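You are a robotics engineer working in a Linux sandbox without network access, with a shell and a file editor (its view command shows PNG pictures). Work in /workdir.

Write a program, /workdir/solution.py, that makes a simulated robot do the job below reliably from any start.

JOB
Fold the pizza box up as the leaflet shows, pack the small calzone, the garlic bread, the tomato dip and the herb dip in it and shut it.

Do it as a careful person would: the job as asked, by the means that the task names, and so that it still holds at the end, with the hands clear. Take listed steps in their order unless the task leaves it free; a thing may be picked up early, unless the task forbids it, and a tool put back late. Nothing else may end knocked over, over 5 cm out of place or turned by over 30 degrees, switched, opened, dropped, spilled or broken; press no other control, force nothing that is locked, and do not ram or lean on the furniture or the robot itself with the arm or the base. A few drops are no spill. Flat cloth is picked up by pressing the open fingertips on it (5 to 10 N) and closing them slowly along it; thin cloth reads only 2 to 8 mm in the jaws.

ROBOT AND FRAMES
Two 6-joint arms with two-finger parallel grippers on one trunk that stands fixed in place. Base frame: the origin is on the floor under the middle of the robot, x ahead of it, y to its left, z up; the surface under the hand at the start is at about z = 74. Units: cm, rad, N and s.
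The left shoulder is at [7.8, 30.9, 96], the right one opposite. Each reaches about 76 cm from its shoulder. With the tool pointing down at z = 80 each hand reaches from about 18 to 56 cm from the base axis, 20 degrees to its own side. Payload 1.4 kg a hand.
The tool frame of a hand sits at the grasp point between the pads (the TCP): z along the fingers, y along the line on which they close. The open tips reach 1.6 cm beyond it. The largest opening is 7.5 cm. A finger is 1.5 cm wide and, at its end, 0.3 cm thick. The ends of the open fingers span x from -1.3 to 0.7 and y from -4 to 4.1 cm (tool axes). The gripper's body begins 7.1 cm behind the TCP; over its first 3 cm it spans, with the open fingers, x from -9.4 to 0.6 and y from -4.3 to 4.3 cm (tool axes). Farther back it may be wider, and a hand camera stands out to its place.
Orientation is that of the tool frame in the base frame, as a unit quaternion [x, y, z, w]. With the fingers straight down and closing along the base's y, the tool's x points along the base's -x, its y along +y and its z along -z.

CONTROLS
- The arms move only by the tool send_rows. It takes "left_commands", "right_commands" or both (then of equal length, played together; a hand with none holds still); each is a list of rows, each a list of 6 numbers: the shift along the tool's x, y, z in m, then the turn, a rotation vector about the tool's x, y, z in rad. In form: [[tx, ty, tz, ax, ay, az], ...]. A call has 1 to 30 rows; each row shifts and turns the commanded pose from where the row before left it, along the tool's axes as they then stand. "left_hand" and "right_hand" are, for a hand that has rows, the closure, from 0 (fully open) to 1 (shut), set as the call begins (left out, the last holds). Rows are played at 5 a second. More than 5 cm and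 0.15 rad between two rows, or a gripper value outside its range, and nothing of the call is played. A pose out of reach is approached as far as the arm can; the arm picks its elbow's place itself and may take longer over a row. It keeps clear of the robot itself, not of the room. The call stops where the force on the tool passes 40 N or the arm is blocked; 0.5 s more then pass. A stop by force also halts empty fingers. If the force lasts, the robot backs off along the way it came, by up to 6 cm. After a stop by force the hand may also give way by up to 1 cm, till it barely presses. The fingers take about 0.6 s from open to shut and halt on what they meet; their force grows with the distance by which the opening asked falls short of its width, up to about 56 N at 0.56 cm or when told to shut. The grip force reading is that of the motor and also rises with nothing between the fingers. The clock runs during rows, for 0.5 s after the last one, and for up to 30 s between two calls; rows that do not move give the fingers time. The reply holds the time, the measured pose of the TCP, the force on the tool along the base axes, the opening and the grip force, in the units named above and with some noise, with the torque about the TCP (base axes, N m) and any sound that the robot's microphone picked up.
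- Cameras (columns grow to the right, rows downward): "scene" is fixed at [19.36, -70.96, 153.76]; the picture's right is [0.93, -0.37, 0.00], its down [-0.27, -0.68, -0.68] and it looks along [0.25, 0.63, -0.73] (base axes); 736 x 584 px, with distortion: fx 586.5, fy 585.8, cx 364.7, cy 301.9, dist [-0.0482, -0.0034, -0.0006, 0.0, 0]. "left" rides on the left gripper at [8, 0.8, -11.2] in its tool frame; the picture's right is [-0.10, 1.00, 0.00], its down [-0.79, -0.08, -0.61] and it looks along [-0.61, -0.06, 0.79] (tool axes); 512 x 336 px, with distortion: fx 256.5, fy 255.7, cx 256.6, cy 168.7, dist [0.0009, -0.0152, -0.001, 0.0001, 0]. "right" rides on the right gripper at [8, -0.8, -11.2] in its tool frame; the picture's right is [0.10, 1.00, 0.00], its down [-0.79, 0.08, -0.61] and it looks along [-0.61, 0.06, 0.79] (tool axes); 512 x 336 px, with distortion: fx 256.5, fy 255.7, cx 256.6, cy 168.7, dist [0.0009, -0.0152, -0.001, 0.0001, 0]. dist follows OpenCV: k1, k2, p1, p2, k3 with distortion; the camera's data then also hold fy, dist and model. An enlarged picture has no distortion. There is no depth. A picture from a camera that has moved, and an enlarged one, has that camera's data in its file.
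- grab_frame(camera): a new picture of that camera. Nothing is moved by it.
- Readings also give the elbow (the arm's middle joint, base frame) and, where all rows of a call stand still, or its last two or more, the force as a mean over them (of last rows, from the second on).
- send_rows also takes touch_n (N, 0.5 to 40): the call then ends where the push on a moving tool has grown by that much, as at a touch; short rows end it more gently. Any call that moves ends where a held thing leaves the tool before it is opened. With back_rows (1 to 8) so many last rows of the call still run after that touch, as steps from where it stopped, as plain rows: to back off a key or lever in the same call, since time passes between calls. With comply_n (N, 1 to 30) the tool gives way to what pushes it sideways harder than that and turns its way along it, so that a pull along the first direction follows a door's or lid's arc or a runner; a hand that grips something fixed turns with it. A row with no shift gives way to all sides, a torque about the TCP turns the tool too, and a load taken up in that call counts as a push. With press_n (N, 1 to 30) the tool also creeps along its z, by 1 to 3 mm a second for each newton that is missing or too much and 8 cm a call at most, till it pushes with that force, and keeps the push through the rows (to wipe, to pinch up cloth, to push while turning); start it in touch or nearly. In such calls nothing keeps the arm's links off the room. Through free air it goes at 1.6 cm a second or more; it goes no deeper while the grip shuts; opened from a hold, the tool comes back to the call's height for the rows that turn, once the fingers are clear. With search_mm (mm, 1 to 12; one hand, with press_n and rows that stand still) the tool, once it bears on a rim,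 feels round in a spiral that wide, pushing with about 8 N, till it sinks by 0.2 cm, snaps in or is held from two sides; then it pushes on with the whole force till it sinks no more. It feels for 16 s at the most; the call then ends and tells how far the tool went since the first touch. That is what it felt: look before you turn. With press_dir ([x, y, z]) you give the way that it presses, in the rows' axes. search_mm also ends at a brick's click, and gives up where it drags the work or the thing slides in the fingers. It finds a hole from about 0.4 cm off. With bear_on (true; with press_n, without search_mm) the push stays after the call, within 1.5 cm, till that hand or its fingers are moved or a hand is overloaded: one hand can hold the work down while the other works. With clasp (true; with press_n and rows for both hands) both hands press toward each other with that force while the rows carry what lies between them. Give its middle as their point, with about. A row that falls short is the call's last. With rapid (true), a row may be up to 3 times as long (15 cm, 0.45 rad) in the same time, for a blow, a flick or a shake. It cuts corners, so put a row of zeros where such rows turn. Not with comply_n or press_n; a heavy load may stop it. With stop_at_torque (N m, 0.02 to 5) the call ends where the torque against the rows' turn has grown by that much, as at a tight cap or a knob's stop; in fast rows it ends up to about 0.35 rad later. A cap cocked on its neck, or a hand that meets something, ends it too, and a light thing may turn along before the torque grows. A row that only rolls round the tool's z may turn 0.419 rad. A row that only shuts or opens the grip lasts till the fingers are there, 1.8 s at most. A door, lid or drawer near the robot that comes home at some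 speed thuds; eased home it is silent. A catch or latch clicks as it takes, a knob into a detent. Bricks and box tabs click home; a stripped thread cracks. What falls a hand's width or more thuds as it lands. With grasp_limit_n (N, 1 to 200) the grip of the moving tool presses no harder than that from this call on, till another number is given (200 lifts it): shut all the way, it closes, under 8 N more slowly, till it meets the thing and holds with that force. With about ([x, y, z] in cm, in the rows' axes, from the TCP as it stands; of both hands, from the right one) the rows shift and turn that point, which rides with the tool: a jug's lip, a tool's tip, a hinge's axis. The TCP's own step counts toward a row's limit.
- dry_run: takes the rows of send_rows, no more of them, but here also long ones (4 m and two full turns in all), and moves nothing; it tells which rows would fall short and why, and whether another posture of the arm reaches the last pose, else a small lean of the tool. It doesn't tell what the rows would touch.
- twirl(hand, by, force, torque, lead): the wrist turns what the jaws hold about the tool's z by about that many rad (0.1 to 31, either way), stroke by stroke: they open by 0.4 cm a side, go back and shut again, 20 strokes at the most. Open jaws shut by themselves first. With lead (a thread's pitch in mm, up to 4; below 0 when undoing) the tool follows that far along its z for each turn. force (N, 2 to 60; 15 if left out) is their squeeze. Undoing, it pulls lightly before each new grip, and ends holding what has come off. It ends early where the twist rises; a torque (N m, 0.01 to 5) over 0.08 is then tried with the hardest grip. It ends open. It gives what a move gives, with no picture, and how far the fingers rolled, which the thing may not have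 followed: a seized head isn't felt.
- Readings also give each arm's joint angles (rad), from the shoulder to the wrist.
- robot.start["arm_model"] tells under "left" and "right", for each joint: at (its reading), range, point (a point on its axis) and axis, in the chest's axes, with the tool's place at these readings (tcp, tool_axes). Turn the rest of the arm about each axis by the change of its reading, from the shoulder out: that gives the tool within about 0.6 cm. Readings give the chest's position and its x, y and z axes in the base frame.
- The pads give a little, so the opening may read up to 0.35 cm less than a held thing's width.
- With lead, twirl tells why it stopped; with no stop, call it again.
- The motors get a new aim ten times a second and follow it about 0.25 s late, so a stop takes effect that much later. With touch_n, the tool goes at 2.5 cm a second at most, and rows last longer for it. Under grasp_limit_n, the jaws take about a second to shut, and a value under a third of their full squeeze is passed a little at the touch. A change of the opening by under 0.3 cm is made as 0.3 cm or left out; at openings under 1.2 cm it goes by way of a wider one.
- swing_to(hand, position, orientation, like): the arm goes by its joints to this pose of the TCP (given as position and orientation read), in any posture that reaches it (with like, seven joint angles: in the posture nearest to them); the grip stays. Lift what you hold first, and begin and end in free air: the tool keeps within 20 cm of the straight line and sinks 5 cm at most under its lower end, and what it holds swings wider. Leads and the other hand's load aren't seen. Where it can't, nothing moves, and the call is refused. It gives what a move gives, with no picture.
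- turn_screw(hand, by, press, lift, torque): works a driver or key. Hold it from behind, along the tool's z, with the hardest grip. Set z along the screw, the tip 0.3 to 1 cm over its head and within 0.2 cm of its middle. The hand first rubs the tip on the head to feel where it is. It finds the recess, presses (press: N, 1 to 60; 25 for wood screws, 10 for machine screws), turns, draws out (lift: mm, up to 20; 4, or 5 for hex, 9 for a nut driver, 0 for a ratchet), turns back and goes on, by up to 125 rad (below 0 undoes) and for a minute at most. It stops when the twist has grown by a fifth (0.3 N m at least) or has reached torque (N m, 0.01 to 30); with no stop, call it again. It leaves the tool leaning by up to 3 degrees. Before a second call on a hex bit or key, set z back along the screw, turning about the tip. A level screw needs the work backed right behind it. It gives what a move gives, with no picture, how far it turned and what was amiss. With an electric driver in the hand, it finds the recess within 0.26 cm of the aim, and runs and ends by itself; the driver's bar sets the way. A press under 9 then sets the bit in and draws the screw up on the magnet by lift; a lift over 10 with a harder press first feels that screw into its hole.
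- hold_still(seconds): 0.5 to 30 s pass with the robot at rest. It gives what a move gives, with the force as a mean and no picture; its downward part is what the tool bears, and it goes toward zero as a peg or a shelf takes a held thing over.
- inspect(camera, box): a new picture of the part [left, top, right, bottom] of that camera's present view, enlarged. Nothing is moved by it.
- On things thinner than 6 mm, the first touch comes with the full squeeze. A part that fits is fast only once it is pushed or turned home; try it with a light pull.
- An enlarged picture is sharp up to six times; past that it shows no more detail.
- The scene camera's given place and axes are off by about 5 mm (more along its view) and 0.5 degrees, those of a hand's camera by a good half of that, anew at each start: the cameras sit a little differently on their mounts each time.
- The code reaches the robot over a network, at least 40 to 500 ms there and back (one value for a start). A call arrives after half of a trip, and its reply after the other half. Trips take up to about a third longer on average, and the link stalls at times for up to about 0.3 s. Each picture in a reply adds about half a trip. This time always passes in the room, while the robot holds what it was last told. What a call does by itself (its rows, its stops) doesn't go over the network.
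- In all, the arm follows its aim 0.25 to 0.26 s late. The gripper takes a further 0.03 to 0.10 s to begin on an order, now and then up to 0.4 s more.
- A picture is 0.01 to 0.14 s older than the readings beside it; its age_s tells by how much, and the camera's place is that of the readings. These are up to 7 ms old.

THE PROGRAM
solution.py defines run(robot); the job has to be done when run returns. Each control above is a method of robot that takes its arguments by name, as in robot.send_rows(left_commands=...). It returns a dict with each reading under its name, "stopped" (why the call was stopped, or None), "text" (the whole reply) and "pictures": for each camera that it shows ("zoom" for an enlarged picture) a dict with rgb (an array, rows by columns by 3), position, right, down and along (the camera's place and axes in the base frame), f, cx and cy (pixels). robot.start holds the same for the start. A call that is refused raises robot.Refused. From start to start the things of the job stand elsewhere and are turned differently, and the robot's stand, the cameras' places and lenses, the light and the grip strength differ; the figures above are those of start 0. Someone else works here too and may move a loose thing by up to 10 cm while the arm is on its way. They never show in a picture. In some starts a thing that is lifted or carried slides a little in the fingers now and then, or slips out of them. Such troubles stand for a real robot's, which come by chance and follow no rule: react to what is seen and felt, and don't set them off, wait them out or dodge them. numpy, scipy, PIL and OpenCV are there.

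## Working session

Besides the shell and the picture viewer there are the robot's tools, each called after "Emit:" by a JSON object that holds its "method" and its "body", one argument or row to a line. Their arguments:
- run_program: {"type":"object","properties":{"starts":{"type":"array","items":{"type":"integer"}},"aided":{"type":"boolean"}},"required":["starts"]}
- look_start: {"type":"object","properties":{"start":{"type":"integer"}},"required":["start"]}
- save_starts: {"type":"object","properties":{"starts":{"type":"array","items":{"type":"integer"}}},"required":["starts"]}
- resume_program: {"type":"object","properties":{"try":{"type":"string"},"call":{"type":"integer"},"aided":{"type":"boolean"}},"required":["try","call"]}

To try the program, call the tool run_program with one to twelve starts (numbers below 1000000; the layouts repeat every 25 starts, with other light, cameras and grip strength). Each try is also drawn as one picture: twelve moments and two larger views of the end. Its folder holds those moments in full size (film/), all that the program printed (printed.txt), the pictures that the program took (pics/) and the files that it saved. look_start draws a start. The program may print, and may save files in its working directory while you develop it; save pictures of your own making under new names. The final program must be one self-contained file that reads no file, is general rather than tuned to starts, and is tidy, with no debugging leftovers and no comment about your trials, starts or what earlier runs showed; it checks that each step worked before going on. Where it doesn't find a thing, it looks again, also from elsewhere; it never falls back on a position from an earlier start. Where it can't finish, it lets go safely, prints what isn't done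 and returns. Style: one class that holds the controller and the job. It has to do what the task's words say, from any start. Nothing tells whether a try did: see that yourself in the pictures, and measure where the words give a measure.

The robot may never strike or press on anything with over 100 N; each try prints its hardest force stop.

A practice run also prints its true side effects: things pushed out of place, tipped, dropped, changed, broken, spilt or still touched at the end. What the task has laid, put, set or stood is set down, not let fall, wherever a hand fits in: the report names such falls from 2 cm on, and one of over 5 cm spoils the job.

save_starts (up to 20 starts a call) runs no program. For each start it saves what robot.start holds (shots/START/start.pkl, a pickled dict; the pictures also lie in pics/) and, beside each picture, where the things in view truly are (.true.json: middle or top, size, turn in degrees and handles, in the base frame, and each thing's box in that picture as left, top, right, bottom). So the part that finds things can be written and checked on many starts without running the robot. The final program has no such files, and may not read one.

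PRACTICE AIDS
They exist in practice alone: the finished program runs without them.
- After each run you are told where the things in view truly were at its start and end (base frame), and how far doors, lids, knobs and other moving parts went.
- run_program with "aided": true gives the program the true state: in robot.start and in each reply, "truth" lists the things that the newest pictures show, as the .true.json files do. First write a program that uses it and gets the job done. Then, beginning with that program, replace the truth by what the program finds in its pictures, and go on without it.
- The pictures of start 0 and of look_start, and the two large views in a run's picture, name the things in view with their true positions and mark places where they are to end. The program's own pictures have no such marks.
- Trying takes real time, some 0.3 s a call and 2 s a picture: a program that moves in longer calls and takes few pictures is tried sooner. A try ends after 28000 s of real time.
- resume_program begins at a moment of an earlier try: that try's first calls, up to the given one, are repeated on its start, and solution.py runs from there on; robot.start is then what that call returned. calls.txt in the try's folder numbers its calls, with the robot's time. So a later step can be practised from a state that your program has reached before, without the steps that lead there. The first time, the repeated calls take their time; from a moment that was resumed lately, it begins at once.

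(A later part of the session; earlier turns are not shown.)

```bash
            self.set_place(name, on_table(*place))
        return views

    def locate(self, name, hand):
        """Finds an item exactly, from close above it."""
        for turns in ((-45, 0), (-20, 30), ()):
            around = self.places[name][:3, 3]
            way = min(self.vantages(hand, [around], (24, 34), 300),
                      key=lambda way: way.cost / 2 + 8 * unit(around - way.view.pose[:3, 3])[2])
            self.travel(hand, way.poses[0], OPEN)
            place = self.spot(name, self.view(hand))
            if place is not None:
                return self.set_place(name, place)
            if turns:
                self.search([name], turns)
        raise RuntimeError('the %s is not found' % name)

    def spot(self, name, view):
        """Where a picture shows an item near its last place: in the box, on the board or on the table."""
        around = self.places[name][:2, 3]
        grid = table_grid(around - 16, around + 16, .16)
        _, *place = find_item([view], ITEMS[name], grid + .5 * UP)
        ring = apply(on_table(*place), oval(*ITEMS[name].size[:2] + 3))
        floor = float(merged(brownness(from_above(view, ring[None]))[0]) > .6)
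        if abs(apply(np.linalg.inv(self.box), ring.mean(0))).max() < 10:
            floor = CARD
        score, *place = find_item([view], ITEMS[name], grid + floor * UP)
        self.P('spot', name, '%.2f' % score, vec(*place), floor)
        return shift(0, 0, floor) @ on_table(*place) if score > .4 else None

    def find_things(self):
        views = self.search(ITEMS)
        for name in ITEMS:
            self.locate(name, self.side_of(name))
        between = (self.places['calzone'] + self.places['garlic bread'])[:2, 3] / 2
        views.append(self.view(self.side_of('garlic bread')))
        _, *place = find_item(views, BOARD, table_grid(between - 18, between + 18, .4))
        self.set_place('board', on_table(*place))
        self.things.pop('unseen things', None)
'''
open('src/d_looking.py','w').write(s)
E
cat > src/e_ways.py <<'E'

    # ------------------------------------------------------------ ways of holding and folding

    def hinge(self, name):
        """The frame of a panel's crease, in the frame of the box."""
        return panel_poses(np.eye(4), self.folds)[PANELS[name].parent] @ PANELS[name].hinge

    def tipped(self, name, angle):
        """The move, in the frame of the box, that lifts a panel over the base's opposite edge."""
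        hinge = PANELS[name].hinge
        move = turn(hinge[:3, 0], -angle, 10 * hinge[:3, 1])
        lowest = self.corners(box=move)[:, 2].min() - self.corners(box=np.eye(4))[:, 2].min()
        return shift(0, 0, max(0, -lowest)) @ move

    @staticmethod
    def press_options(points, height=CARD, width=OPEN, yaws=range(0, 360, 30), most=36):
        """Both fingertips set down on the card."""
        return [option([shift(x, y, height + z + .55 * abs(sin(lean))) @ turn(UP, yaw) @ finger_pose(0, lean=lean)
                        for z in (3, 0)], width, (lean / most) ** 2)
                for (x, y), yaw, lean in itertools.product(points, yaws, np.linspace(-most, most, 7))]

    def raise_options(self):
        """One finger takes the front end of the blank up by its edge, and the hand closes on it."""
        hinge, length, gap = self.hinge('front'), 10.22, 5.0
        options = []
        for along, lean, last, roll in itertools.product((-1.5, 1.5), range(-40, 41, 10), (0, 10), (0, 180)):
            low = .55 * abs(sin(lean)) * UP
            outside = vec(along, -length - .6, 0) + low
            way = [outside + 5 * UP, outside] + [polar(along, a, length) + low for a in (0, 14, 27, 40, 62)]
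            poses = [finger_pose(p, 15, lean, roll, gap) for p in way]
            poses += [finger_pose(polar(along, 75, 7), 12, lean, roll, gap),
                      finger_pose(polar(along, 90 - last, 3), last, lean, roll, gap - 2),
                      finger_pose(polar(along, 90 - last, 3), last, lean, roll)]
            options.append(option(hinge @ poses, gap, lean ** 2 / 300 + (10 - last) / 10, angle=90 - last))
        return options

    def handle_way(self, height, thickness=0.0):
        """The front hand takes the upright front wall by its faces."""
        hinge, tilt = self.hinge('front'), 10 * (thickness == 0)
        options = [option([hinge @ shift(0, thickness / 2, 0) @ finger_pose(polar(0, 90 - tilt, z), tilt, lean, roll)
                           for z in (7.5, height)], 3.0, lean ** 2 / 200)
                   for lean, roll in itertools.product(range(-20, 21, 10), (0, 180))]
        return self.best(self.front_hand, options, FRONT)

    def side_way(self, name):
        """With the blank tipped, a flat side is taken by its faces and turned up."""
        hinge, length, angle = self.hinge(name), PANELS[name].length, self.folds[name]
        lift = 20 if self.near in name else 40
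        edge = apply(np.linalg.inv(hinge) @ self.tipped(name, lift) @ hinge, polar(0, angle, length))
        options = []
        for along, tilt, lean, roll in itertools.product((-5, 0, 5), range(10, 41, 10), range(-45, 46, 15), (0, 180)):
            askew = 90 - tilt - angle - lift
            if -10 < askew < 49:
                around = finger_pose(edge + along * EX, tilt, lean, roll, 2.6 * sin(askew) / cos(askew))
                around = shift(0, 3 * sin(tilt), -3 * cos(tilt)) @ around
                held = finger_pose(polar(along, 90 - tilt, length - 2.6), tilt, lean, roll)
                away = shift(0, 0, -4.5 / cos(lean))
                way = [around @ away, around, held, turn(EX, 10 - tilt) @ held, held @ away]
                options.append(option(hinge @ way, 4.0, (askew / 35) ** 2 + (lean / 40) ** 2, lift=lift))
        return self.best(self.rear_hand, options, PANELS)

    def flatten_way(self):
        """Shut fingers lay the front down again."""
        hinge = self.hinge('front')
        way = ((80, 12), (68, 8.3), (45, 8.3), (22, 8.3), (1, 8.3))
        options = [option([hinge @ finger_pose(polar(along, a, r), tilt * (1 - a / 80), lean, roll) for a, r in way],
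                          cost=(tilt ** 2 + lean ** 2) / 2000)
                   for along, tilt, lean, roll in itertools.product(
                       (-6, 0, 6), (0, 18), (-20, 0, 20), (0, 180, -30, 30, 150, 210))]
        return self.best(self.front_hand, options, FRONT[:3], alone=True)

    def overbend_way(self, name):
        """A side that stands half up is taken by its faces and turned to its crease's end."""
        hinge = self.hinge(name)
        edge = polar(0, self.folds[name], PANELS[name].length)
        options = []
        for along, lean, roll in itertools.product(vec(0, 3, 6) * hinge[1, 0], range(-40, 41, 10), (0, 180)):
            around = finger_pose(vec(along, .7 * edge[1], 1.2), 0, lean, roll)
            held = finger_pose(vec(along, 0, 2), 0, lean, roll)
            turned = [turn(EX, 90 - a) @ held for a in (90, 118, 146, 118, 90)]
            way = [shift(0, 0, 5) @ around, around, *turned, shift(0, 0, 5) @ held]
            options.append(option(hinge @ way, 1.0, (lean / 40) ** 2 + along ** 2 / 200))
        return self.best(self.rear_hand, options, [n for n in PANELS if rides_on(n, name)], alone=True)

    def ear_way(self, name):
        """One finger keeps the front wall down, the other sweeps the ear beside it into the box."""
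        x, y, _ = self.hinge(name)[:3, 3]
        frame, away = shift(x, y, 0) @ turn(UP, 90 * np.sign(x)), -np.sign(x)
        options = []
        for tilt, lean, roll in itertools.product((0, -8, -16), range(-40, 41, 10), (0, 180)):
            overhang = max(0, 47 * (away * cos(roll) < 0) - away * lean)
            if overhang < 20:
                lead, low = .55 + 4 * sin(overhang), CARD + .55 * abs(sin(lean))
                way = [((3.3, -2.3, z), OPEN) for z in (6, 0)] + [((3.3, 1.7, 0), 3.5)]
                way += [((3.3 * cos(a), 3.3 * sin(a), .8), OPEN) for a in (40, 65, 90, 115, 136, 90)]
                way += [((1.2, 3.3, 6), OPEN)]
                poses = [finger_pose(vec(away * (x + lead), y, z + low - width * sin(tilt)), tilt, lean, roll, width)
                         for (x, y, z), width in way]
                options.append(option(frame @ poses, OPEN, (tilt ** 2 + overhang ** 2 / 2) / 200 + lean ** 2 / 2000))
        return self.best(self.front_hand, options, (name, *FRONT[:3]))

    def sweep_options(self, name, angle):
        """Shut fingers lie against the outside of an ear that is folded by an angle."""
        face = self.hinge(name) @ turn(EX, -angle)
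        normal, (x, z, radius) = face[:3, 2], FINGER_BALLS.T
        options = []
        for pose in UPRIGHT_FINGERS:
            middles = apply(pose, np.c_[x, .8 * radius * np.sign(pose[:3, 1] @ normal), z])
            ahead = np.where(middles[:, 2] < 5.2, middles @ normal + radius, 0)
            k = ahead.argmax()
            if ahead[k] < 1.7:
                place = apply(face, (0, -3.7, -CARD / 2)) - radius[k] * normal - middles[k]
                options.append(option([shift(*place[:2], 0) @ pose], cost=ahead[k] ** 2 / 3 + 2 + 2 * pose[2, 2]))
        return options

    def sweep_way(self, name, end):
        """Shut fingers sweep a back ear into the box."""
        front, stages = self.arms[self.front_hand], []
        other, solids = balls(front, front.goal, front.width), self.solids([name])
        for angle in np.linspace(self.folds[name] - 25, end, 6):
            stages.append(self.rate(self.rear_hand, self.sweep_options(name, angle), solids, self.box)[:40])
            for way in stages[-1]:
                way.cost += tightness_cost(crowding(way.body, other))
        cost, poses = self.best_chain(stages)
        if cost > 9:
            raise RuntimeError('no hand can get at the ' + name)
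        return option(poses, cost=cost, hand=self.rear_hand)

    def roll_options(self, table):
        """One finger rolls the inner wall over the ears while the other backs the front wall."""
        hinge = self.hinge('front')
        return [option([hinge @ finger_pose(vec(along, y, z), tilt, lean, roll, -width)
                        for y, z, tilt, width, _, _ in table], 5.5, lean ** 2 / 300)
                for along, lean, roll in itertools.product((-1.5, 0, 1.5), range(-30, 31, 10), (0, 180))]

    def lift_way(self):
        """With the box tipped, the flat lid is taken by its flap and raised."""
        options = []
        for lift, askew, bent in itertools.product((18, 26), (15, 30), (0, -20)):
            way = ((lift, -5, 0, askew), (0, 30, 6, 10), (0, 52, 15, bent / 2), (0, 75, 25, bent), (0, 40, 6, 0))
            frames = [self.tipped('flap', t) @ flap_crease(b, l) @ turn(EX, 90 - f) for t, b, l, f in way]
            for along, lean, roll in itertools.product((-4, 0, 4), range(-30, 31, 15), (0, 180)):
                poses = frames @ finger_pose(vec(along, 0, .8), 0, lean, roll)
                around, away = poses[0] @ shift(0, -2 * sin(askew) * cos(roll), 0), shift(0, 0, -5.5 / cos(lean))
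                options.append(option([around @ away, around, *poses[1:], poses[-1] @ away], 4.0,
                                      (askew / 35) ** 2 + (lean / 40) ** 2 - bent / 100, lift=lift))
        return self.best(self.rear_hand, options, PANELS)

    def wing_way(self, name):
        """A wing is taken from the flap's end and twisted in by the wrist."""
        options = []
        for lift, lean in itertools.product((0, 6, 12, 18, 24), (90, 75, 60)):
            hinge = self.tipped('flap', lift) @ self.hinge(name)
            side = np.sign(hinge[0, 3])
            held, away = finger_pose(vec(3 * side, 0, 2.3), 0, side * lean, 90 + 90 * side), shift(0, 0, -5.5)
            turned = [turn(EX, 90 - a) @ held for a in (*np.linspace(self.folds[name], 152, 4), 90)]
            options.append(option(hinge @ [turned[0] @ away, *turned, turned[-1] @ away], 1.0,
                                  abs(75 - lean) / 100 + lift / 15, lift=lift))
        return self.best(self.rear_hand, options, PANELS)

    def flap_way(self):
        """The flap is taken by its faces and bent in, and the lid is left standing off the table."""
        back, lid, flap = (self.folds[name] for name in LID[:3])
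        options = []
        for askew, low in itertools.product((0, 20), (0, 10, 20)):
            way = ((back, lid, flap + askew), ((back + low) / 2, 0, 60), (low, 0, 112), (low + 10, 0, 65),
                   (40, 4, 60), (25, 2, 60))
            frames = [flap_crease(b, l) @ turn(EX, 90 - f) for b, l, f in way]
            for along, lean, roll in itertools.product((-3, 0, 3), range(-30, 31, 15), (0, 180)):
                poses = frames @ finger_pose(vec(along, 0, 1.7), 0, lean, roll)
                around, away = poses[0] @ shift(0, -2.5 * sin(askew) * cos(roll), 0), shift(0, 0, -4.5 / cos(lean))
                options.append(option([around @ away, around, *poses[1:], poses[-1] @ away], 4.0,
                                      (askew / 35) ** 2 + (lean / 40) ** 2 + (20 - low) / 100))
        return self.best(self.rear_hand, options, PANELS)

    def swing_way(self):
        """Shut fingers go under the lid and swing it over; then they open astride its crease."""
        edge = self.hinge('flap')[:3, 3]
        under = max(edge[2] - 4.5, 2.5) - edge[2]
        way = [(edge + (0, y, under), 60, 0) for y in (3, -3.5)]
        way += [(apply(flap_crease(back, lid), (0, y, -.3)), tilt, width) for back, lid, y, tilt, width, _ in SWING]
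        options = [option([finger_pose(p, -tilt, lean, roll, width) for p, tilt, width in way], cost=lean ** 2 / 1000)
                   for lean, roll in itertools.product(range(-30, 31, 10), (0, 180))]
        return self.best(self.rear_hand, options, LID, alone=True)

    def cradle_way(self):
        """One finger lies on the lid, the other bends the flap in, and both lead it down."""
        options, flap = [], self.folds['flap']
        for lean, roll in itertools.product(range(-20, 21, 10), (0, 180)):
            poses, widths = [], []
            for lid, bent in ((66, flap), (66, (flap + 110) / 2), (66, 112), (73, 112), (80, 112)):
                outer, upper = apply(flap_crease(88, lid), [polar(0, bent - 3, 2.6), (0, 3.6, -CARD / 2)])
                _, y, z = upper - outer
                widths.append(np.hypot(y, z))
                poses.append(finger_pose(outer, np.degrees(np.arctan2(z, y)), lean, roll, widths[-1]))
            options.append(option([poses[0] @ shift(0, 0, -6), *poses], 5.0, lean ** 2 / 200, widths=widths))
        return self.best(self.front_hand, options, [*PANELS, *ITEMS], alone=True)
E
python3 - <<'E'
s=open('/workdir/src/a_geom.py').read()
s=s.replace('''

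# ---------------------------------------------------------------- the box
''','''

UPRIGHT_FINGERS = [finger_pose(1.9 * UP, *angles) for angles in itertools.product(
    range(-30, 31, 15), range(-30, 31, 15), range(0, 360, 30))]


# ---------------------------------------------------------------- the box
''')
open('/workdir/src/a_geom.py','w').write(s)
E
rm src/e_steps.py
cat > src/f_steps.py <<'E'

    # ------------------------------------------------------------ holding and sliding the box

    def press(self, way, newtons=22):
        self.travel(way.hand, way.poses[0], way.width)
        self.follow(way.hand, way.poses[1], pace=.7)
        self.push(way.hand, -newtons * UP)

    def lift_off(self, hand):
        self.push(hand, 0)
        self.follow(hand, shift(0, 0, 3) @ self.goal(hand))

    def hold_down(self, options):
        """The rear hand presses on the base, so that the front hand has room for one of the options."""
        if not self.arms[self.rear_hand].force.any():
            points = itertools.product((-3, 0, 3), (0, 4))
            cost, hold, _ = self.best_pair(
                self.rate(self.rear_hand, self.press_options(points), self.solids(), self.box),
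                self.rate(self.front_hand, options, self.solids(FRONT), self.box))
            if cost > 25:
                raise RuntimeError('the hands cannot get at the front wall')
            self.rest(self.front_hand)
            self.press(hold)
            self.look(self.front_hand)

    def take(self, hand, squeeze=200):
        """Shuts the hand on a panel."""
        if self.pinch(hand, squeeze) < .1:
            raise RuntimeError('the fingers have missed the card')

    def hold_front(self, height=1.5):
        """The front hand takes the box by its rolled wall."""
        if self.holder is None:
            way = self.handle_way(height, .7)
            self.travel(way.hand, way.poses[0], way.width)
            self.settle(way.hand, .3)
            self.follow(way.hand, way.poses[1])
            self.settle(way.hand)
            self.take(way.hand)
            self.holder, self.held_at = way.hand, way.poses[1]

    def let_go(self, rise, width=OPEN):
        hand, self.holder = self.holder, None
        self.release(hand, width)
        self.back_off(hand, rise)

    def room_at(self, place, aloft):
        """How much room the box has at a place, among the things and on the table."""
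        box = on_table(*place)
        poses = panel_poses(box, self.folds)
        rim = np.vstack([apply(poses[name], strewn(panel.corners, 1.5)[0]) for name, panel in PANELS.items()])
        rooms = [block_distance(solid, rim).min() - 1.5 for solid in [*self.things.values(), *ROBOT_BODY]]
        return min(*rooms, rim[:, 0].min() - (20 if aloft else 14),
                   self.corners(['base'], box)[:, 0].min() - self.table_edge)

    def best_place(self, liked, plans, aloft):
        """A place near the liked one (x, y, yaw) to which the box can slide and where the plans work."""
        arm, here = self.arms[self.holder], self.state()[:3]
        box, goal, grasp = self.box, arm.goal, np.linalg.inv(self.box) @ self.pose(self.holder)
        if self.front_hand == 'left':
            liked = liked[0], -liked[1], np.sign(here[2]) * 180 - liked[2]
        steps, squeezed = vec(1.5, 2.5, 4), min(0, self.room_at(here, False)) - .5

        @functools.cache
        def cost(offset):
            place = liked + steps * offset
            if self.room_at(place, aloft) < 0 or any(
                    self.room_at(between, False) < squeezed for between in np.linspace(here, place, 6)[1:-1]):
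                return np.inf
            try:
                self.box = on_table(*place)
                held = self.best(self.holder, [option([grasp])], PANELS, alone=True)
                arm.goal = held.q[0]
                return held.cost + sum(plan().cost for plan in plans) + np.square(offset).sum() / 15
            except RuntimeError:
                return np.inf
            finally:
                self.box, arm.goal = box, goal

        offsets = sorted(itertools.product(range(-4, 9, 2), range(-8, 7, 2), range(-8, 7, 2)), key=np.linalg.norm)
        best = next((offset for offset in offsets if cost(offset) < np.inf), None)
        if best is None:
            raise RuntimeError('there is no place for the box where the hands can work on it')
        while True:
            better = min((tuple(best + step) for step in np.vstack([np.eye(3), -np.eye(3)])), key=cost)
            if cost(better) > cost(best) - .1:
                self.P('place', liked + steps * best, 'cost %.1f' % cost(best), cost.cache_info().currsize)
                return on_table(*liked + steps * best)
            best = better

    def bring(self, liked, *plans, aloft=False):
        """The holding hand slides the box to where the plans work; returns the way of the first."""
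        hand, target = self.holder, self.best_place(liked, plans, aloft)
        for _ in range(2):
            if np.linalg.norm(difference(self.box, target) * np.repeat([1, 30], 3)) > 1.5:
                self.rest(OTHER[hand])
                self.held_at = target @ np.linalg.inv(self.box) @ self.goal(hand)
                self.follow(hand, self.held_at, 0, pace=1)
                self.settle(hand, .3)
                self.box = target
                self.look(OTHER[hand])
        return plans[0]()

    def tip(self, name, way):
        """The holding hand tips the box, and the other closes on a panel. Returns the moves of the box."""
        box = self.box
        moves = box @ [self.tipped(name, angle) for angle in np.linspace(0, way.lift, 11)] @ np.linalg.inv(box)
        if way.lift:
            self.rest(way.hand)
            self.together({self.holder: moves @ self.held_at})
            self.settle(self.holder, .3)
        try:
            self.box = moves[-1] @ box
            self.travel(way.hand, way.poses[0], OPEN)
        finally:
            self.box = box
        self.settle(way.hand, .5)
        self.follow(way.hand, way.poses[1])
        self.settle(way.hand, .3)
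        self.note('around', way.hand, pic=True)
        self.take(way.hand)
        return moves

    def until(self, least):
        """Counts the attempts while a crease is folded less than it should be."""
        for attempt in range(5):
            short = [name for name, angle in least.items() if self.folds[name] < angle - attempt]
            if not short:
                return
            if attempt < 4:
                yield attempt
        raise RuntimeError('the %s does not stay folded' % short[0])

    # ------------------------------------------------------------ folding the tray

    def raise_front(self):
        """Takes the front end of the blank up, and ends with the front hand shut on it."""
        hand = self.front_hand
        self.hold_down(self.raise_options())
        for _ in range(4):
            way, inward = self.best(hand, self.raise_options(), FRONT), self.box[:3, 1]
            over, planted, at_edge = way.poses[:3]
            if self.folds['front'] < 5:
                self.travel(hand, over, way.width)
                self.follow(hand, shift(0, 0, .9) @ planted)
                self.settle(hand)
                for loosening in (True, False):
                    self.follow(hand, planted, -3 * UP, pace=.3)
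                    self.follow(hand, at_edge, 5 * inward - 3 * UP, pace=.15)
                    self.note('edge', hand)
                    if loosening:
                        self.follow(hand, [shift(0, 0, z) @ at_edge for z in (1.6, .6)], 5 * inward, pace=.5)
                        self.follow(hand, shift(0, 0, .6) @ planted, 0, pace=.3)
            else:
                self.travel(hand, shift(-1.5 * inward) @ over, way.width)
                self.follow(hand, shift(.5 * UP - 1.5 * inward) @ planted)
                self.settle(hand)
                self.follow(hand, shift(.5 * UP + .5 * inward) @ at_edge, 5 * inward, pace=.5)
            self.follow(hand, way.poses[3:6], 5 * inward, pace=.8)
            self.follow(hand, way.poses[6:-1], 2 * inward)
            self.note('upright', hand, pic=True)
            if self.pinch(hand) > .1:
                self.follow(hand, way.poses[-1], 0)
                self.folds['front'], self.holder, self.held_at = way.angle, hand, way.poses[-1]
                return
            self.look(hand, 'front')
        raise RuntimeError('the front wall does not come up')

    def start_sides(self):
        """Flat sides cannot be picked up, so the blank is tipped by its front wall to crease them."""
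        for name in (self.far + ' side', self.near + ' side'):
            for _ in self.until({name: 32}):
                if self.holder is None:
                    self.raise_front()
                    self.lift_off(self.rear_hand)
                    self.look(self.rear_hand, 'front')
                way = self.bring((39, -9, 10), lambda: self.side_way(name), aloft=True)
                moves = self.tip(name, way)
                askew = difference(moves[-1] @ way.poses[2], way.poses[1])
                along = [nudge(move @ way.poses[2], askew * share ** 4)
                         for move, share in zip(moves, np.linspace(0, 1, len(moves)))]
                self.together({self.holder: moves[::-1] @ self.held_at, way.hand: along[::-1]})
                self.follow(way.hand, way.poses[3])
                self.call('hold_still', seconds=2)
                self.follow(way.hand, way.poses[2])
                self.release(way.hand)
                self.follow(way.hand, way.poses[4])
                self.folds[name] = 45
                self.look(way.hand, name)

    def lay_front_down(self):
        hand = self.front_hand
        if self.holder == hand:
            self.bring((39, -9, 10), lambda: self.overbend_way(self.near + ' side'), self.flatten_way)
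            self.rest(self.rear_hand)
            self.let_go(9)
            self.folds['front'] = 45
            self.look(hand, 'front')
        for _ in range(3):
            if self.folds['front'] < 22:
                return
            way = self.flatten_way()
            self.rest(self.rear_hand)
            self.travel(hand, way.poses[0], 0)
            self.follow(hand, way.poses[1:], pace=1.2)
            self.push(hand, -8 * UP)
            self.lift_off(hand)
            self.folds['front'] = 14
            self.look(hand, 'front')
        raise RuntimeError('the front wall does not lie down')

    def raise_side(self, side):
        """Bends a side over till it stays upright, and holds it while its front ear is folded in."""
        name, ear, hand = side + ' side', side + ' front ear', self.rear_hand
        for _ in self.until({name: 74, ear: 60}):
            self.lay_front_down()
            self.rest(self.front_hand)
            way = self.overbend_way(name)
            self.travel(hand, way.poses[0], OPEN)
            self.follow(hand, way.poses[1])
            self.settle(hand, .3)
            self.take(hand)
            if self.folds[name] < 78:
                self.follow(hand, way.poses[2:5 if self.folds[ear] < 30 else 4], -3 * UP)
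                self.call('hold_still', seconds=15)
                self.note('over', hand, pic=True)
                self.follow(hand, way.poses[5], 0)
            self.follow(hand, way.poses[6])
            self.folds[name], self.holder, self.held_at = 90, hand, way.poses[6]
            self.look(self.front_hand, name)
            if self.folds[ear] < 60:
                ahead = [lambda: self.overbend_way(self.far + ' side')] if side == self.near else []
                self.fold_front_ear(self.bring((39, -3, 21), lambda: self.ear_way(ear), *ahead))
                self.folds[ear] = 78
            self.let_go(5, 4)
            self.rest(hand)
            self.look(self.front_hand, name, ear)

    def fold_front_ear(self, way):
        hand = way.hand
        self.push(self.holder, -8 * UP)
        self.travel(hand, way.poses[0], OPEN)
        self.follow(hand, shift(1.5 * UP) @ way.poses[1])
        self.settle(hand, .3)
        self.follow(hand, way.poses[1], -8 * UP, pace=.7)
        self.follow(hand, way.poses[2], width=3.5, pace=3)
        self.follow(hand, way.poses[3:-2], 0, OPEN, pace=1.2)
        self.settle(hand, .4)
        self.call('hold_still', seconds=2)
        self.note('ear', hand, pic=True)
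        self.follow(hand, way.poses[-2:])

    def sweep(self, name, way, seconds):
        hand = way.hand
        self.travel(hand, shift(5 * UP) @ way.poses[0], 0)
        self.follow(hand, way.poses[:-1])
        self.follow(hand, way.poses[-1], pace=.7)
        self.settle(hand, .2)
        self.call('hold_still', seconds=seconds)
        self.note('swept', hand, pic=True)
        self.follow(hand, [*way.poses[-2:0:-1], shift(5 * UP) @ way.poses[1]])

    def raise_sides(self):
        for side in (self.near, self.far):
            self.raise_side(side)

    def fold_back_ears(self):
        hand, names = self.front_hand, ('left back ear', 'right back ear')
        for _ in self.until(dict.fromkeys(names, 40)):
            self.rest(self.rear_hand)
            self.press(self.best(hand, self.press_options([(0, -5)], width=0)), 15)
            self.look(self.rear_hand)
            for name in names:
                if self.folds[name] < 40:
                    self.sweep(name, self.sweep_way(name, 115), 1)
                    self.folds[name] = 60
            self.look(self.rear_hand, *names)
            self.lift_off(hand)

    def stroke(self, table):
        """Leads the front hand through a table of places, openings and forces at the front wall."""
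        way = self.best(self.front_hand, self.roll_options(table), FRONT)
        self.travel(way.hand, way.poses[0], way.width)
        forces = np.array([self.box[:3, :3] @ (0, y, z) for *_, y, z in table])
        for width, rows in itertools.groupby(range(1, len(table)), lambda k: table[k][3]):
            rows = list(rows)
            self.follow(way.hand, way.poses[rows], forces[rows], width, pace=1)
        width = self.pinch(way.hand, rows=6)
        self.note('stroke', way.hand, pic=True)
        return width

    def roll_front(self):
        hand = self.front_hand
        for _ in self.until({'inner': 75}):
            self.hold_down(self.raise_options())
            if self.folds['front'] < 42:
                self.raise_front()
                hinge = self.box @ self.hinge('front')
                self.follow(hand, turn(hinge[:3, 0], self.folds['front'] - 94, hinge[:3, 3]) @ self.held_at)
                self.call('hold_still', seconds=5)
                self.let_go(9)
                self.folds['front'] = 52
                self.look(hand, 'front')
            if self.folds['top'] < 28:
                self.stroke(HOOK)
                self.release(hand)
                self.back_off(hand, 6)
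                self.folds['top'] = 42
                self.look(hand, 'front', 'top')
            if self.folds['top'] >= 28:
                if .6 < self.stroke(TUCK) < 2.2:
                    self.push(hand, 8 * UP)
                    self.push(hand, -10 * UP)
                    self.note('down', hand)
                    self.folds.update({name: 90 for name in (*FRONT, 'left side', 'right side')})
                self.release(hand, 4)
                self.back_off(hand, 8)
                self.look(hand, *FRONT[:3])

    def seat_tabs(self):
        """Presses the inner wall down till its tabs click into their slots."""
        hand = self.front_hand
        if self.arms[self.rear_hand].force.any():
            self.lift_off(self.rear_hand)
        self.rest(self.rear_hand)
        for attempt in range(4):
            self.look(hand)
            if self.clicks < 2:
                way = self.handle_way(1.6, .8)
                self.travel(hand, way.poses[0], way.width)
                self.follow(hand, way.poses[1])
                self.settle(hand)
                self.pinch(hand, 8, rows=8)
                for newtons in (12, 20, 26, 32):
                    self.push(hand, -newtons * UP)
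                self.note('seat', hand)
                self.release(hand, 3)
                self.follow(hand, way.poses[0])
            way = self.best(hand, self.press_options([(0, -9.6)], 5.3, OPEN, (90, 270), 18), FRONT)
            self.travel(hand, way.poses[0], OPEN)
            self.follow(hand, shift(.7 * UP) @ way.poses[1])
            self.settle(hand)
            self.follow(hand, way.poses[1], pace=.5)
            for newtons in (10, 18, 26):
                self.push(hand, -newtons * UP)
            self.note('top', hand, pic=True)
            self.lift_off(hand)
            if self.clicks >= 2:
                self.folds.update(top=90, inner=90)
                return
        raise RuntimeError('the tabs do not click into their slots')

    # ------------------------------------------------------------ creasing the lid

    def set_back_ears(self):
        """The back wall gets past the ears only if these stay square."""
        for name in ('left back ear', 'right back ear'):
            for attempt in self.until({name: 87}):
                self.hold_front()
                way = self.bring((39, -3, 20), lambda: self.sweep_way(name, 158))
                self.push(self.holder, -8 * UP)
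                self.sweep(name, way, 10 + 5 * attempt)
                self.folds[name] = 90
                self.look(way.hand, name)

    def raise_lid(self):
        hand = self.rear_hand
        for _ in range(3):
            if self.hinge('flap')[2, 3] > 7:
                return
            self.hold_front()
            way = self.bring((43, -17, 19), self.lift_way, aloft=True)
            moves = self.tip('flap', way)
            down = [nudge(way.poses[1], difference(*way.poses[1:3]) * share) for share in np.linspace(0, 1, len(moves))]
            self.together({self.holder: moves[::-1] @ self.held_at, hand: down})
            self.push(self.holder, -10 * UP)
            self.follow(hand, way.poses[3:5], [self.box[:3, :3] @ polar(0, a, 2) for a in (115, 85)])
            self.call('hold_still', seconds=5)
            self.note('up', hand, pic=True)
            self.follow(hand, way.poses[[3, 5]], 0)
            self.release(hand)
            self.follow(hand, way.poses[6])
            self.folds.update(back=20, lid=20)
            self.look(hand, 'back', 'lid')
        raise RuntimeError('the lid does not stay up')

    def fold_wings(self):
        hand = self.rear_hand
        for name, liked in ((self.far + ' wing', (43, -17, 19)), (self.near + ' wing', (44, -20, 17))):
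            for attempt in self.until({name: 86}):
                self.raise_lid()
                self.hold_front()
                way = self.bring(liked, lambda: self.wing_way(name), aloft=True)
                self.tip('flap', way)
                self.push(self.holder, -8 * UP)
                self.follow(hand, way.poses[2:5])
                self.settle(hand, .3)
                self.call('hold_still', seconds=12 + 6 * attempt)
                self.note('over', hand, pic=True)
                self.follow(hand, way.poses[5])
                self.release(hand, 4)
                self.follow(hand, way.poses[6])
                self.back_off(hand, 2)
                self.follow(self.holder, self.held_at, pace=1)
                self.folds[name] = 88
                self.look(hand, 'back', 'lid', name)

    def fold_flap(self):
        hand = self.rear_hand
        for _ in self.until({'flap': 45}):
            self.raise_lid()
            self.hold_front()
            way = self.bring((40, -12, 13), self.flap_way, aloft=True)
            self.push(self.holder, -8 * UP)
            self.travel(hand, way.poses[0], OPEN)
            self.follow(hand, way.poses[1])
            self.settle(hand, .3)
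            self.take(hand)
            self.follow(hand, way.poses[2:4])
            self.settle(hand, .3)
            self.call('hold_still', seconds=8)
            self.note('over', hand, pic=True)
            self.follow(hand, way.poses[4:7])
            self.release(hand)
            self.follow(hand, way.poses[7])
            self.folds.update(back=10, lid=20, flap=58)
            self.look(hand, *LID[:3])
        self.hold_front()
        self.bring((40, -12, 13), self.swing_way, self.cradle_way, aloft=True)
        self.let_go(6, 3)
        self.rest(hand)
        self.look(self.front_hand, 'back', 'lid')

    # ------------------------------------------------------------ packing

    @staticmethod
    def grasp_options(item):
        """The hand comes down around an item, across its width."""
        round_ = len(item.yaws) == 1
        options = []
        for along, yaw, tilt, lean, roll in itertools.product(
                (0,) if round_ else (-2, 0, 2), range(0, 180, 15) if round_ else (-10, 0, 10),
                (0,) if round_ else (-10, 0, 10), range(-55, 56, 5), (0, 180)):
            pose = turn(UP, yaw) @ finger_pose(0, tilt, lean, roll) @ shift(.5, 0, 1.3)
            height = (2.4 if round_ else 2) + 2 * abs(sin(tilt))
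            options.append(option([shift(along, 0, height + z) @ pose for z in (4.5, 0)], OPEN,
                                  along ** 2 / 2 + (tilt / 8) ** 2 + (lean / 25) ** 2 + (0 if round_ else yaw ** 2 / 100)))
        return options

    def pick(self, name, hand):
        """Takes an item lightly; returns its pose in the tool frame."""
        item = ITEMS[name]
        for _ in range(4):
            self.locate(name, hand)
            way = self.best(hand, self.grasp_options(item), [name], frame=self.places[name])
            self.travel(hand, way.poses[0], OPEN)
            self.settle(hand, .25)
            again = self.spot(name, self.view(hand))
            if again is None or np.linalg.norm((again - self.places[name])[:2, 3]) > 1.3:
                continue
            self.follow(hand, way.poses[1], pace=1)
            self.settle(hand, .2)
            width = self.pinch(hand, item.squeeze, rows=12)
            self.note('picked %.1f N' % self.reading[hand + '_finger_force'], hand)
            if abs(width - item.size[1]) < 1.2:
                return np.linalg.inv(self.pose(hand)) @ self.places[name]
            self.release(hand)
            self.follow(hand, way.poses[0])
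        raise RuntimeError('the %s cannot be taken' % name)

    def carrying_way(self, name, hand, held, end):
        """The lowest way on which a held item gets to above the tool pose end."""
        arm, size, start = self.arms[hand], ITEMS[name].size, self.goal(hand)
        step, shares = difference(start, end), np.linspace(0, 1, 25)
        straight = np.array([nudge(start, step * share) for share in shares])
        options = []
        for bow, height, rising in itertools.product(range(-21, 22, 7), (2, 5, 7.5, 10, 14, 18, 22), (0, .2, .4, .6)):
            poses, heights = straight.copy(), np.interp(shares, (rising - .2, rising), (2, height))
            poses[:, :3, 3] += np.outer(bow * np.sin(np.pi * shares), unit(np.cross(UP, step[:3]))) + np.outer(heights, UP)
            options.append(option(poses, size[1], heights.mean() / 3 + abs(bow) / 20))
        a, b, _ = size / 2 - 1.5
        arm.load = np.c_[apply(held, list(itertools.product((-a, 0, a), (-b, b), [1.5]))), np.full(6, 1.5)]
        try:
            return self.best(hand, options, [name], frame=np.eye(4))
        finally:
            arm.load = arm.load[:0]

    def move_item(self, name, hand, target):
        """Picks an item up and sets it down at a pose; False if it slips out on the way."""
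        item = ITEMS[name]
        self.rest(OTHER[hand])
        held, options = self.pick(name, hand), []
        width = self.reading[hand + '_grip_width']
        for yaw, swing in itertools.product(range(0, 360, 15 if len(item.yaws) == 1 else 180), range(-30, 31, 5)):
            pose = target @ turn(UP, yaw) @ np.linalg.inv(held) @ turn(EY, swing, (-.5, 0, .3))
            turned = np.linalg.norm(difference(self.goal(hand), pose)[3:])
            options.append(option([shift(0, 0, 5) @ pose, pose], width + 1.4, (swing / 15) ** 2 + turned ** 2 / 2))
        down = self.best(hand, options, [name], frame=np.eye(4))
        way = self.carrying_way(name, hand, held, down.poses[1])
        self.P('carry', name, '%.1f %.1f' % (down.cost, way.cost), way.poses[::6, 2, 3] - TABLE)
        for poses in (way.poses[:1], way.poses[1:], shift(0, 0, 1.2) @ down.poses[1]):
            self.follow(hand, poses, pace=2.5)
            self.settle(hand, .3)
            if self.reading[hand + '_grip_width'] < width - 2:
                self.grip(hand, OPEN)
                self.lift_off(hand)
                return False
        self.follow(hand, shift(0, 0, -.1) @ down.poses[1], pace=.4)
        self.settle(hand, .2)
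        self.note('set', hand)
        self.release(hand, down.width)
        self.follow(hand, down.poses[0])
        self.set_place(name, target)
        return True

    def make_room(self):
        """Sets dips that stand where the box will be worked on aside."""
        for name in sorted((name for name in ITEMS if 'dip' in name), key=lambda name: -abs(self.places[name][1, 3])):
            for _ in range(3):
                x, y, _ = here = self.places[name][:3, 3]
                if x > 62 or abs(y) > 45:
                    break
                hand = self.side_of(name)
                spots = GRID[cv2.erode(np.uint8(self.bare_table), np.ones((19, 19))) > 0]
                spots = spots[(spots[:, 1] * np.sign(y) > 50) & (spots[:, 0] > self.table_edge + 5)
                              & (np.linalg.norm((spots - self.arms[hand].point[0])[:, :2], axis=1) < 52)]
                for solid in self.solids([name])[1:]:
                    spots = spots[block_distance(solid, spots) > 7]
                if not len(spots):
                    break
                self.move_item(name, hand, shift(spots[np.linalg.norm(spots - here, axis=1).argmin()]))
                self.locate(name, hand)
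        for hand in HANDS:
            self.rest(hand)

    def pack(self, name):
        hand = self.side_of(name)
        for _ in range(4):
            target = self.box @ shift(*ITEMS[name].place, CARD) @ turn(UP, 90)
            set_down = self.move_item(name, hand, target)
            self.locate(name, hand)
            if set_down and np.linalg.norm((self.places[name] - target)[:2, 3]) < 1.5:
                return
        raise RuntimeError('the %s does not get to its place' % name)

    # ------------------------------------------------------------ shutting

    def swing_lid_over(self):
        """The rear hand swings the lid over while the front hand keeps the box from sliding."""
        front, rear = self.front_hand, self.rear_hand
        self.hold_front(2.6)
        self.push(front, -10 * UP)
        self.look(rear, *LID[:3])
        way, backward = self.swing_way(), self.box[:3, 1]
        forces = [0 * UP] * 2 + [-newtons * (backward + UP * (back > 86)) for back, *_, newtons in SWING]
        self.travel(rear, way.poses[0], 0)
        self.follow(rear, way.poses[1:7], forces[1:7], pace=1.2)
        self.call('hold_still', seconds=5)
        self.note('swung', front, pic=True)
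        hinge = self.box @ self.hinge('front')
        grasp = np.linalg.inv(hinge) @ self.held_at
        self.release(front, 1.5)
        self.holder = None
        self.follow(front, [hinge @ finger_pose(vec(grasp[0, 3], -.2, 2.6), tilt, -np.degrees(np.arcsin(grasp[0, 2])),
                                                180 * (grasp[1, 1] < 0), 4) for tilt in (5, 25, 48)], 2 * backward, 4)
        for k in range(7, 11):
            self.follow(rear, way.poses[k], forces[k], SWING[k - 2][4], pace=1.2)
        self.note('over', front, pic=True)
        self.back_off(front, 5)
        self.folds.update(back=90, lid=64)
        return way.poses[-1]

    def shut(self):
        front, rear = self.front_hand, self.rear_hand
        self.rest(rear)
        self.look(front)
        home = self.swing_lid_over()
        self.look(front, 'lid', 'flap')
        way, backward = self.cradle_way(), self.box[:3, 1]
        self.travel(front, way.poses[0], way.widths[0])
        self.follow(front, way.poses[1], pace=.8)
        self.settle(front, .3)
        for pose, width, pace in zip(way.poses[2:], way.widths[1:], (1.5, 1.5, .8, .5)):
            self.follow(front, pose, 3 * backward - 2 * UP, width, pace)
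            self.note('cradle', front, pic=True)
        self.follow(rear, home, -10 * UP - 3 * backward, pace=.8)
        self.release(front, 6)
        self.back_off(front, 5)
        self.folds.update(lid=88, flap=90)
        self.press(self.best(front, self.press_options([(0, -7)], 5.2, 0, most=21), [*PANELS, *ITEMS]), 18)
        self.push(rear, 0)
        self.back_off(rear, 6)
        self.call('hold_still', seconds=5)
        self.lift_off(front)
        self.rest(rear)
        self.look(front, 'lid', 'flap')
        self.rest(front)
        if self.folds['back'] + self.folds['lid'] < 175 or self.folds['flap'] < 75:
            raise RuntimeError('the lid does not stay shut')

    # ------------------------------------------------------------ the whole job

    def stand_clear(self):
        """Puts down and lets go of what the hands hold, and takes them out of the way."""
        for hand in sorted(HANDS, key=lambda hand: hand == self.holder):
            moves = [functools.partial(self.release, hand, min(OPEN, self.reading[hand + '_grip_width'] + 2.5)),
                     functools.partial(self.back_off, hand, 6), functools.partial(self.rest, hand)]
            if hand == self.holder:
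                moves.insert(0, functools.partial(self.follow, hand, self.held_at, 0))
            for move in moves:
                with contextlib.suppress(RuntimeError, self.robot.Refused):
                    move()
        self.holder = None

    def steps(self):
        return [('find the box', self.calibrate), ('find the food', self.find_things),
                ('make room', self.make_room), ('crease the sides', self.start_sides),
                ('raise the sides and fold the front ears in', self.raise_sides),
                ('fold the back ears in', self.fold_back_ears), ('roll the front wall', self.roll_front),
                ('seat the tabs', self.seat_tabs), ('square the back ears', self.set_back_ears),
                ('raise the lid and fold its wings in', self.fold_wings), ('fold the flap in', self.fold_flap),
                *[('pack the ' + name, functools.partial(self.pack, name)) for name in ITEMS],
                ('shut the box', self.shut)]
E
sed -i 's/^import functools$/import contextlib\nimport functools/' src/a_geom.py
cat > dev/dev.py <<'E'

import pickle, base64, time, traceback, zlib
np.set_printoptions(precision=2, suppress=True, linewidth=200)
TRUE_NAME = {'front wall': 'front', 'wall top': 'top', 'inner wall': 'inner', 'back wall': 'back', 'lid flap': 'flap',
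             'left lid wing': 'left wing', 'right lid wing': 'right wing', 'small calzone': 'calzone'}
def short(n): return ''.join(w[0] for w in n.split()) if ' ' in n else n[:2]
SENT, VIEWS = [], {}
class Dev(Job):
    def __init__(s, robot):
        s.f = open('log.txt', 'w'); s.pics = []; s.truth = {}; s.marks = {}; s.calls = 0; s.shown = {}; s.done = []; s.gauge = None; s.tt = -1
        if STATE:
            s.__dict__.update(pickle.loads(zlib.decompress(base64.b64decode(STATE)))); s.robot = robot; s.shown = {}
        else:
            Job.__init__(s, robot); s.keys = set(robot.start); s.absorb(robot.start)
        s.t0 = time.time()
    def P(s, *a): print(*[' '.join(str(o).split()).replace('[ ', '[') for o in a], file=s.f, flush=True)
    def absorb(s, r):
        for t in r.get('truth', []):
            n = t['name'].replace('pizza box ', ''); s.truth[TRUE_NAME.get(n, n)] = dict(t, t=s.calls)
        if 'truth' in r: s.tt = s.calls
    def call(s, control, **a):
        r = Job.call(s, control, **a); s.calls += 1; s.absorb(r)
        if r.get('pictures'): s.pics.append((s.calls, r['pictures'], {k: v for k, v in s.reading.items() if k not in ('pictures', 'truth', 'text')}, dict(s.truth)))
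        if control != 'dry_run':
            for k in r:
                if k not in s.keys and not any(w in k for w in ('allow a turn', 'mean force', 'taken', 'times', 'so far')): s.P('!!', s.calls, k, r[k])
            if r.get('stopped'): s.P('!!', s.calls, r['stopped'][:90])
        elif 'fall short' in r['text']: s.P('!! DRY', r['text'][:300])
        return r
    def mark(s, name):
        s.done.append(name)
        s.marks[name] = pickle.dumps({k: v for k, v in s.__dict__.items() if k not in ('f', 'pics', 'marks', 'robot')})
        s.P('== %s: call %d, %.0f s, real %.0f' % (name, s.calls, s.reading['time_s'], time.time() - s.t0))
    def note(s, tag, hand=None, pic=False):
        out = [tag]
        if pic and s.truth: s.call('grab_frame', camera=hand); out.append(s.calls)
        if hand:
            B = np.linalg.inv(s.box); p = apply(B @ s.pose(hand), TIP * UP); g = apply(B @ s.goal(hand), TIP * UP)
            out += [hand[0], p.round(1), 'e', (p - g).round(1), 'F', (B[:3, :3] @ s.reading[hand + '_wrist_force']).astype(int), 'w%.2f' % s.reading[hand + '_grip_width']]
        for n, t in s.truth.items():
            if 'now' in t and abs(s.shown.get(n, 0) - t['now']) > 3: out.append('%s=%.0f' % (short(n), t['now'])); s.shown[n] = t['now']
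        s.P(' ', *out)
    def tracked(s, fit, names):
        out = ['look', s.calls, '%.2f' % (fit.met.sum() / max(1, fit.seen.sum())), fit.state[:3].round(1)]
        VIEWS[s.calls]['look'] = (s.state(), names, fit.state)
        if s.gauge is not None:
            T = s.gauge @ s.true_box(); e = fit.state[:3] - (*T[:2, 3], yaw_of(T)); e[2] = (e[2] + 180) % 360 - 180
            if abs(e / (.35, .35, 1.2)).max() > 1: out += ['ERR', e.round(1)]
        for n, a in zip(CREASES, fit.state[3:]):
            t = s.truth.get(n); t = t['now'] if t and t['t'] > s.calls - 4 else None
            if n in names or (t is not None and abs(t - a) > 6): out.append('%s=%.0f%s' % (short(n), a, '' if t is None else '(%.0f)' % t))
            if t is not None: s.shown[n] = t
        if names or len(out) > 4 or fit.met.sum() < .65 * fit.seen.sum(): s.P(*out)
    def send(s, aims, **k):
        Job.send(s, aims, **k)
        for h in aims: a = s.arms[h]; SENT.append((s.calls, h, [f.name for f in traceback.extract_stack()[-4:-1]], np.array(aims[h]), a.goal, a.lead, a.trim, a.force, s.joints(h), s.reading[h + '_wrist_force'], s.reading[h + '_grip_width']))
    def travel(s, hand, *a, **k):
        Job.travel(s, hand, *a, **k); e = 1000 * (s.joints(hand) - s.arms[hand].goal)
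        if abs(e).max() > 70: s.P('travel miss', hand, e.round())
    def true_box(s):
        t = s.truth; c = np.array(t['pizza box']['centre']); now = t['pizza box']['t']
        L = {'left side': (-9.65, 0), 'right side': (9.65, 0), 'front': (0, -10.18), 'back': (0, 10.17)}
        z = sum(complex(*(np.array(t[n]['pivot']) - c)[:2]) * complex(*v).conjugate() for n, v in L.items() if n in t and t[n]['t'] == now)
        return on_table(c[0], c[1], np.degrees(np.angle(z + 100 * np.exp(1j * np.radians(t['pizza box']['yaw'])))))
    def calibrate(s):
        Job.calibrate(s)
        if s.truth: s.gauge = s.box @ np.linalg.inv(s.true_box())
    def view(s, *a, **k):
        v = Job.view(s, *a, **k); VIEWS[s.calls] = {k: x for k, x in vars(v).items() if k not in ('tones', 'open')}
        VIEWS[s.calls].update(open=np.packbits(v.open), cast=s.casts[v.camera] + np.float32(0)); v.call = s.calls
        return v
def run(robot):
    s = Dev(robot)
    try:
        for k, (what, step) in enumerate(s.steps()):
            name = step.args[0].split()[0] if hasattr(step, 'args') else step.__name__
            if name not in s.done: step(); s.mark(name)
            if name == LAST: break
    except Exception:
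        tb = traceback.format_exc().split('\n'); s.P('FAIL', s.calls, [l.split(' in ')[-1] + ':' + l.split('line ')[1].split(',')[0] for l in tb if 'File' in l][1:], tb[-2])
        s.call('grab_frame', camera='scene'); s.note('end')
    finally:
        for n, o in (('views', VIEWS), ('sent', SENT), ('marks', s.marks), ('pics', s.pics)): pickle.dump(o, open(n + '.pkl', 'wb'))
E
cat > dev/build.py <<'E'
# usage: build.py LASTSTEP [rundir-prefix mark]
import sys,glob,pickle,base64,zlib
src=''.join(open(f).read() for f in sorted(glob.glob('/workdir/src/[a-y]_*.py')))
state=''
if len(sys.argv)>2:
    d=sorted(glob.glob('/workdir/runs/%s*'%sys.argv[2]))[0];m=pickle.load(open(d+'/marks.pkl','rb'))[sys.argv[3]]
    state=base64.b64encode(zlib.compress(m)).decode();print(d,'call',pickle.loads(m)['calls'])
open('/workdir/solution.py','w').write(src+'\nLAST=%r\n'%sys.argv[1]+open('/workdir/dev/dev.py').read()+'\nSTATE=%r\n'%state)
E
cat > dev/dry.py <<'E'
# kinematic dry run of all steps on layouts (no physics, truth instead of vision): dry.py 0 1 2
exec(open('/workdir/dev/lays.py').read())
import traceback
EDGE=[25,18,17,17,21,21,19,25,30,22,25,25,30,25,21,29,29,27,19,31,25,25,23,30,24]
EDGE[22]=30.5;EDGE[23]=25;EDGE[24]=24
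LEAF=[(63.5,-8,2),(63.5,-17,13),(60.4,2,1),(61.5,-5,-4),(65,-1.5,-5),(61,4.6,3),(61,-15,8),(69,-17,13),(65.6,6.6,-10),(71.4,-6,-8),(66.7,10.5,-11),(70,2,0),(71.5,-5,5),(68.6,6,-4),(60.4,13,9),(75.7,17,9),(76.5,4.6,1),(67,-10,-8),(64.7,-15.6,1),(70.5,-15,2),(62.3,-9.7,4),(68.8,10.5,-12),(72,-9,-7),(64.3,-5,-13),(61.3,6,-1)]
poses=json.load(open('/workdir/dev/poses.json'))
class Dry(Job):
    def P(s,*a):
        if a[0]=='place': s.out.append('%.0f,%.0f,%.0f:%s'%(*a[1],a[2][5:]))
        if a[0]=='carry': s.out.append('%s z%.0f'%(a[1][:2],a[3].max()))
    def note(s,*a,**k): pass
    def call(s,*a,**k): return {}
    def send(s,aims,**k):
        for h in aims:
            q=np.zeros(7);q[JOINTS]=s.arms[h].goal;s.reading[h+'_joint angles']=q
            s.reading[h+'_grip_width']=max(4.8 if s.item else .9,s.arms[h].width)
    def look(s,hand,*names): s.rest(hand)
    def view(s,*a): pass
    def spot(s,name,v): return s.places[name]
    def locate(s,name,hand): s.vantages(hand,[s.places[name][:3,3]],(24,34),300)
    def move_item(s,*a):
        s.item=True;r=Job.move_item(s,*a);s.item=False;return r
    def calibrate(s):
        i=s.i;b=poses[str(i)];s.box=on_table(b[0],b[1],np.degrees(b[2]));s.table_edge=EDGE[i];s.clicks=2;s.item=False
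        s.bare_table=GRID[...,1]>-62
        s.things['leaflet']=block(on_table(*LEAF[i])@LEAFLET_LEAN,(-.3,-21.5,-10),(18,21.5,30))
        s.rear_hand,s.front_hand=s.near,s.far=HANDS if s.box[1,1]>0 else HANDS[::-1]
    def find_things(s):
        T=truth(s.i);T['calzone']=T['small calzone'];T.setdefault('tomato dip',dict(centre=[60,-35],yaw=0))
        for n in ITEMS: s.set_place(n,shift(0,0,'dip' not in n)@on_table(*T[n]['centre'][:2],T[n]['yaw']))
        s.set_place('board',on_table(*(s.places['calzone']+s.places['garlic bread'])[:2,3]/2,T['calzone']['yaw']))
for i in map(int,sys.argv[1:]):
    s=Dry(SimpleNamespace(start=pickle.load(open(f'/workdir/shots/{i}/start.pkl','rb'))));s.i=i;s.out=[];t=time.time()
    try:
        for w,st in s.steps(): st()
    except Exception:
        tb=traceback.format_exc().split('\n');s.out.append('FAIL '+' '.join([l.split(' in ')[-1] for l in tb if 'File' in l][1:])+' '+tb[-2][-60:])
    print(i,*s.out,'%.0fs'%(time.time()-t),flush=True)
E
export OMP_NUM_THREADS=1 OPENBLAS_NUM_THREADS=1; python3 dev/dry.py 0 & python3 dev/dry.py 22; wait
```

```text
0 he z5 to z5 39,-9,10:2.0 44,-9,6:2.4 FAIL start_sides tip together solve_true RuntimeError: a pose is out of reach 3s
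22 42,9,170:2.8 44,9,174:2.4 42,9,170:3.0 44,3,159:1.9 44,3,163:1.7 44,3,160:0.9 44,3,160:1.1 43,12,161:1.4 43,17,161:0.0 44,18,163:0.9 43,10,167:0.6 43,12,167:0.8 ca z10 ga z10 FAIL pack move_item move_item best RuntimeError: the right hand cannot get at its work 14s
```

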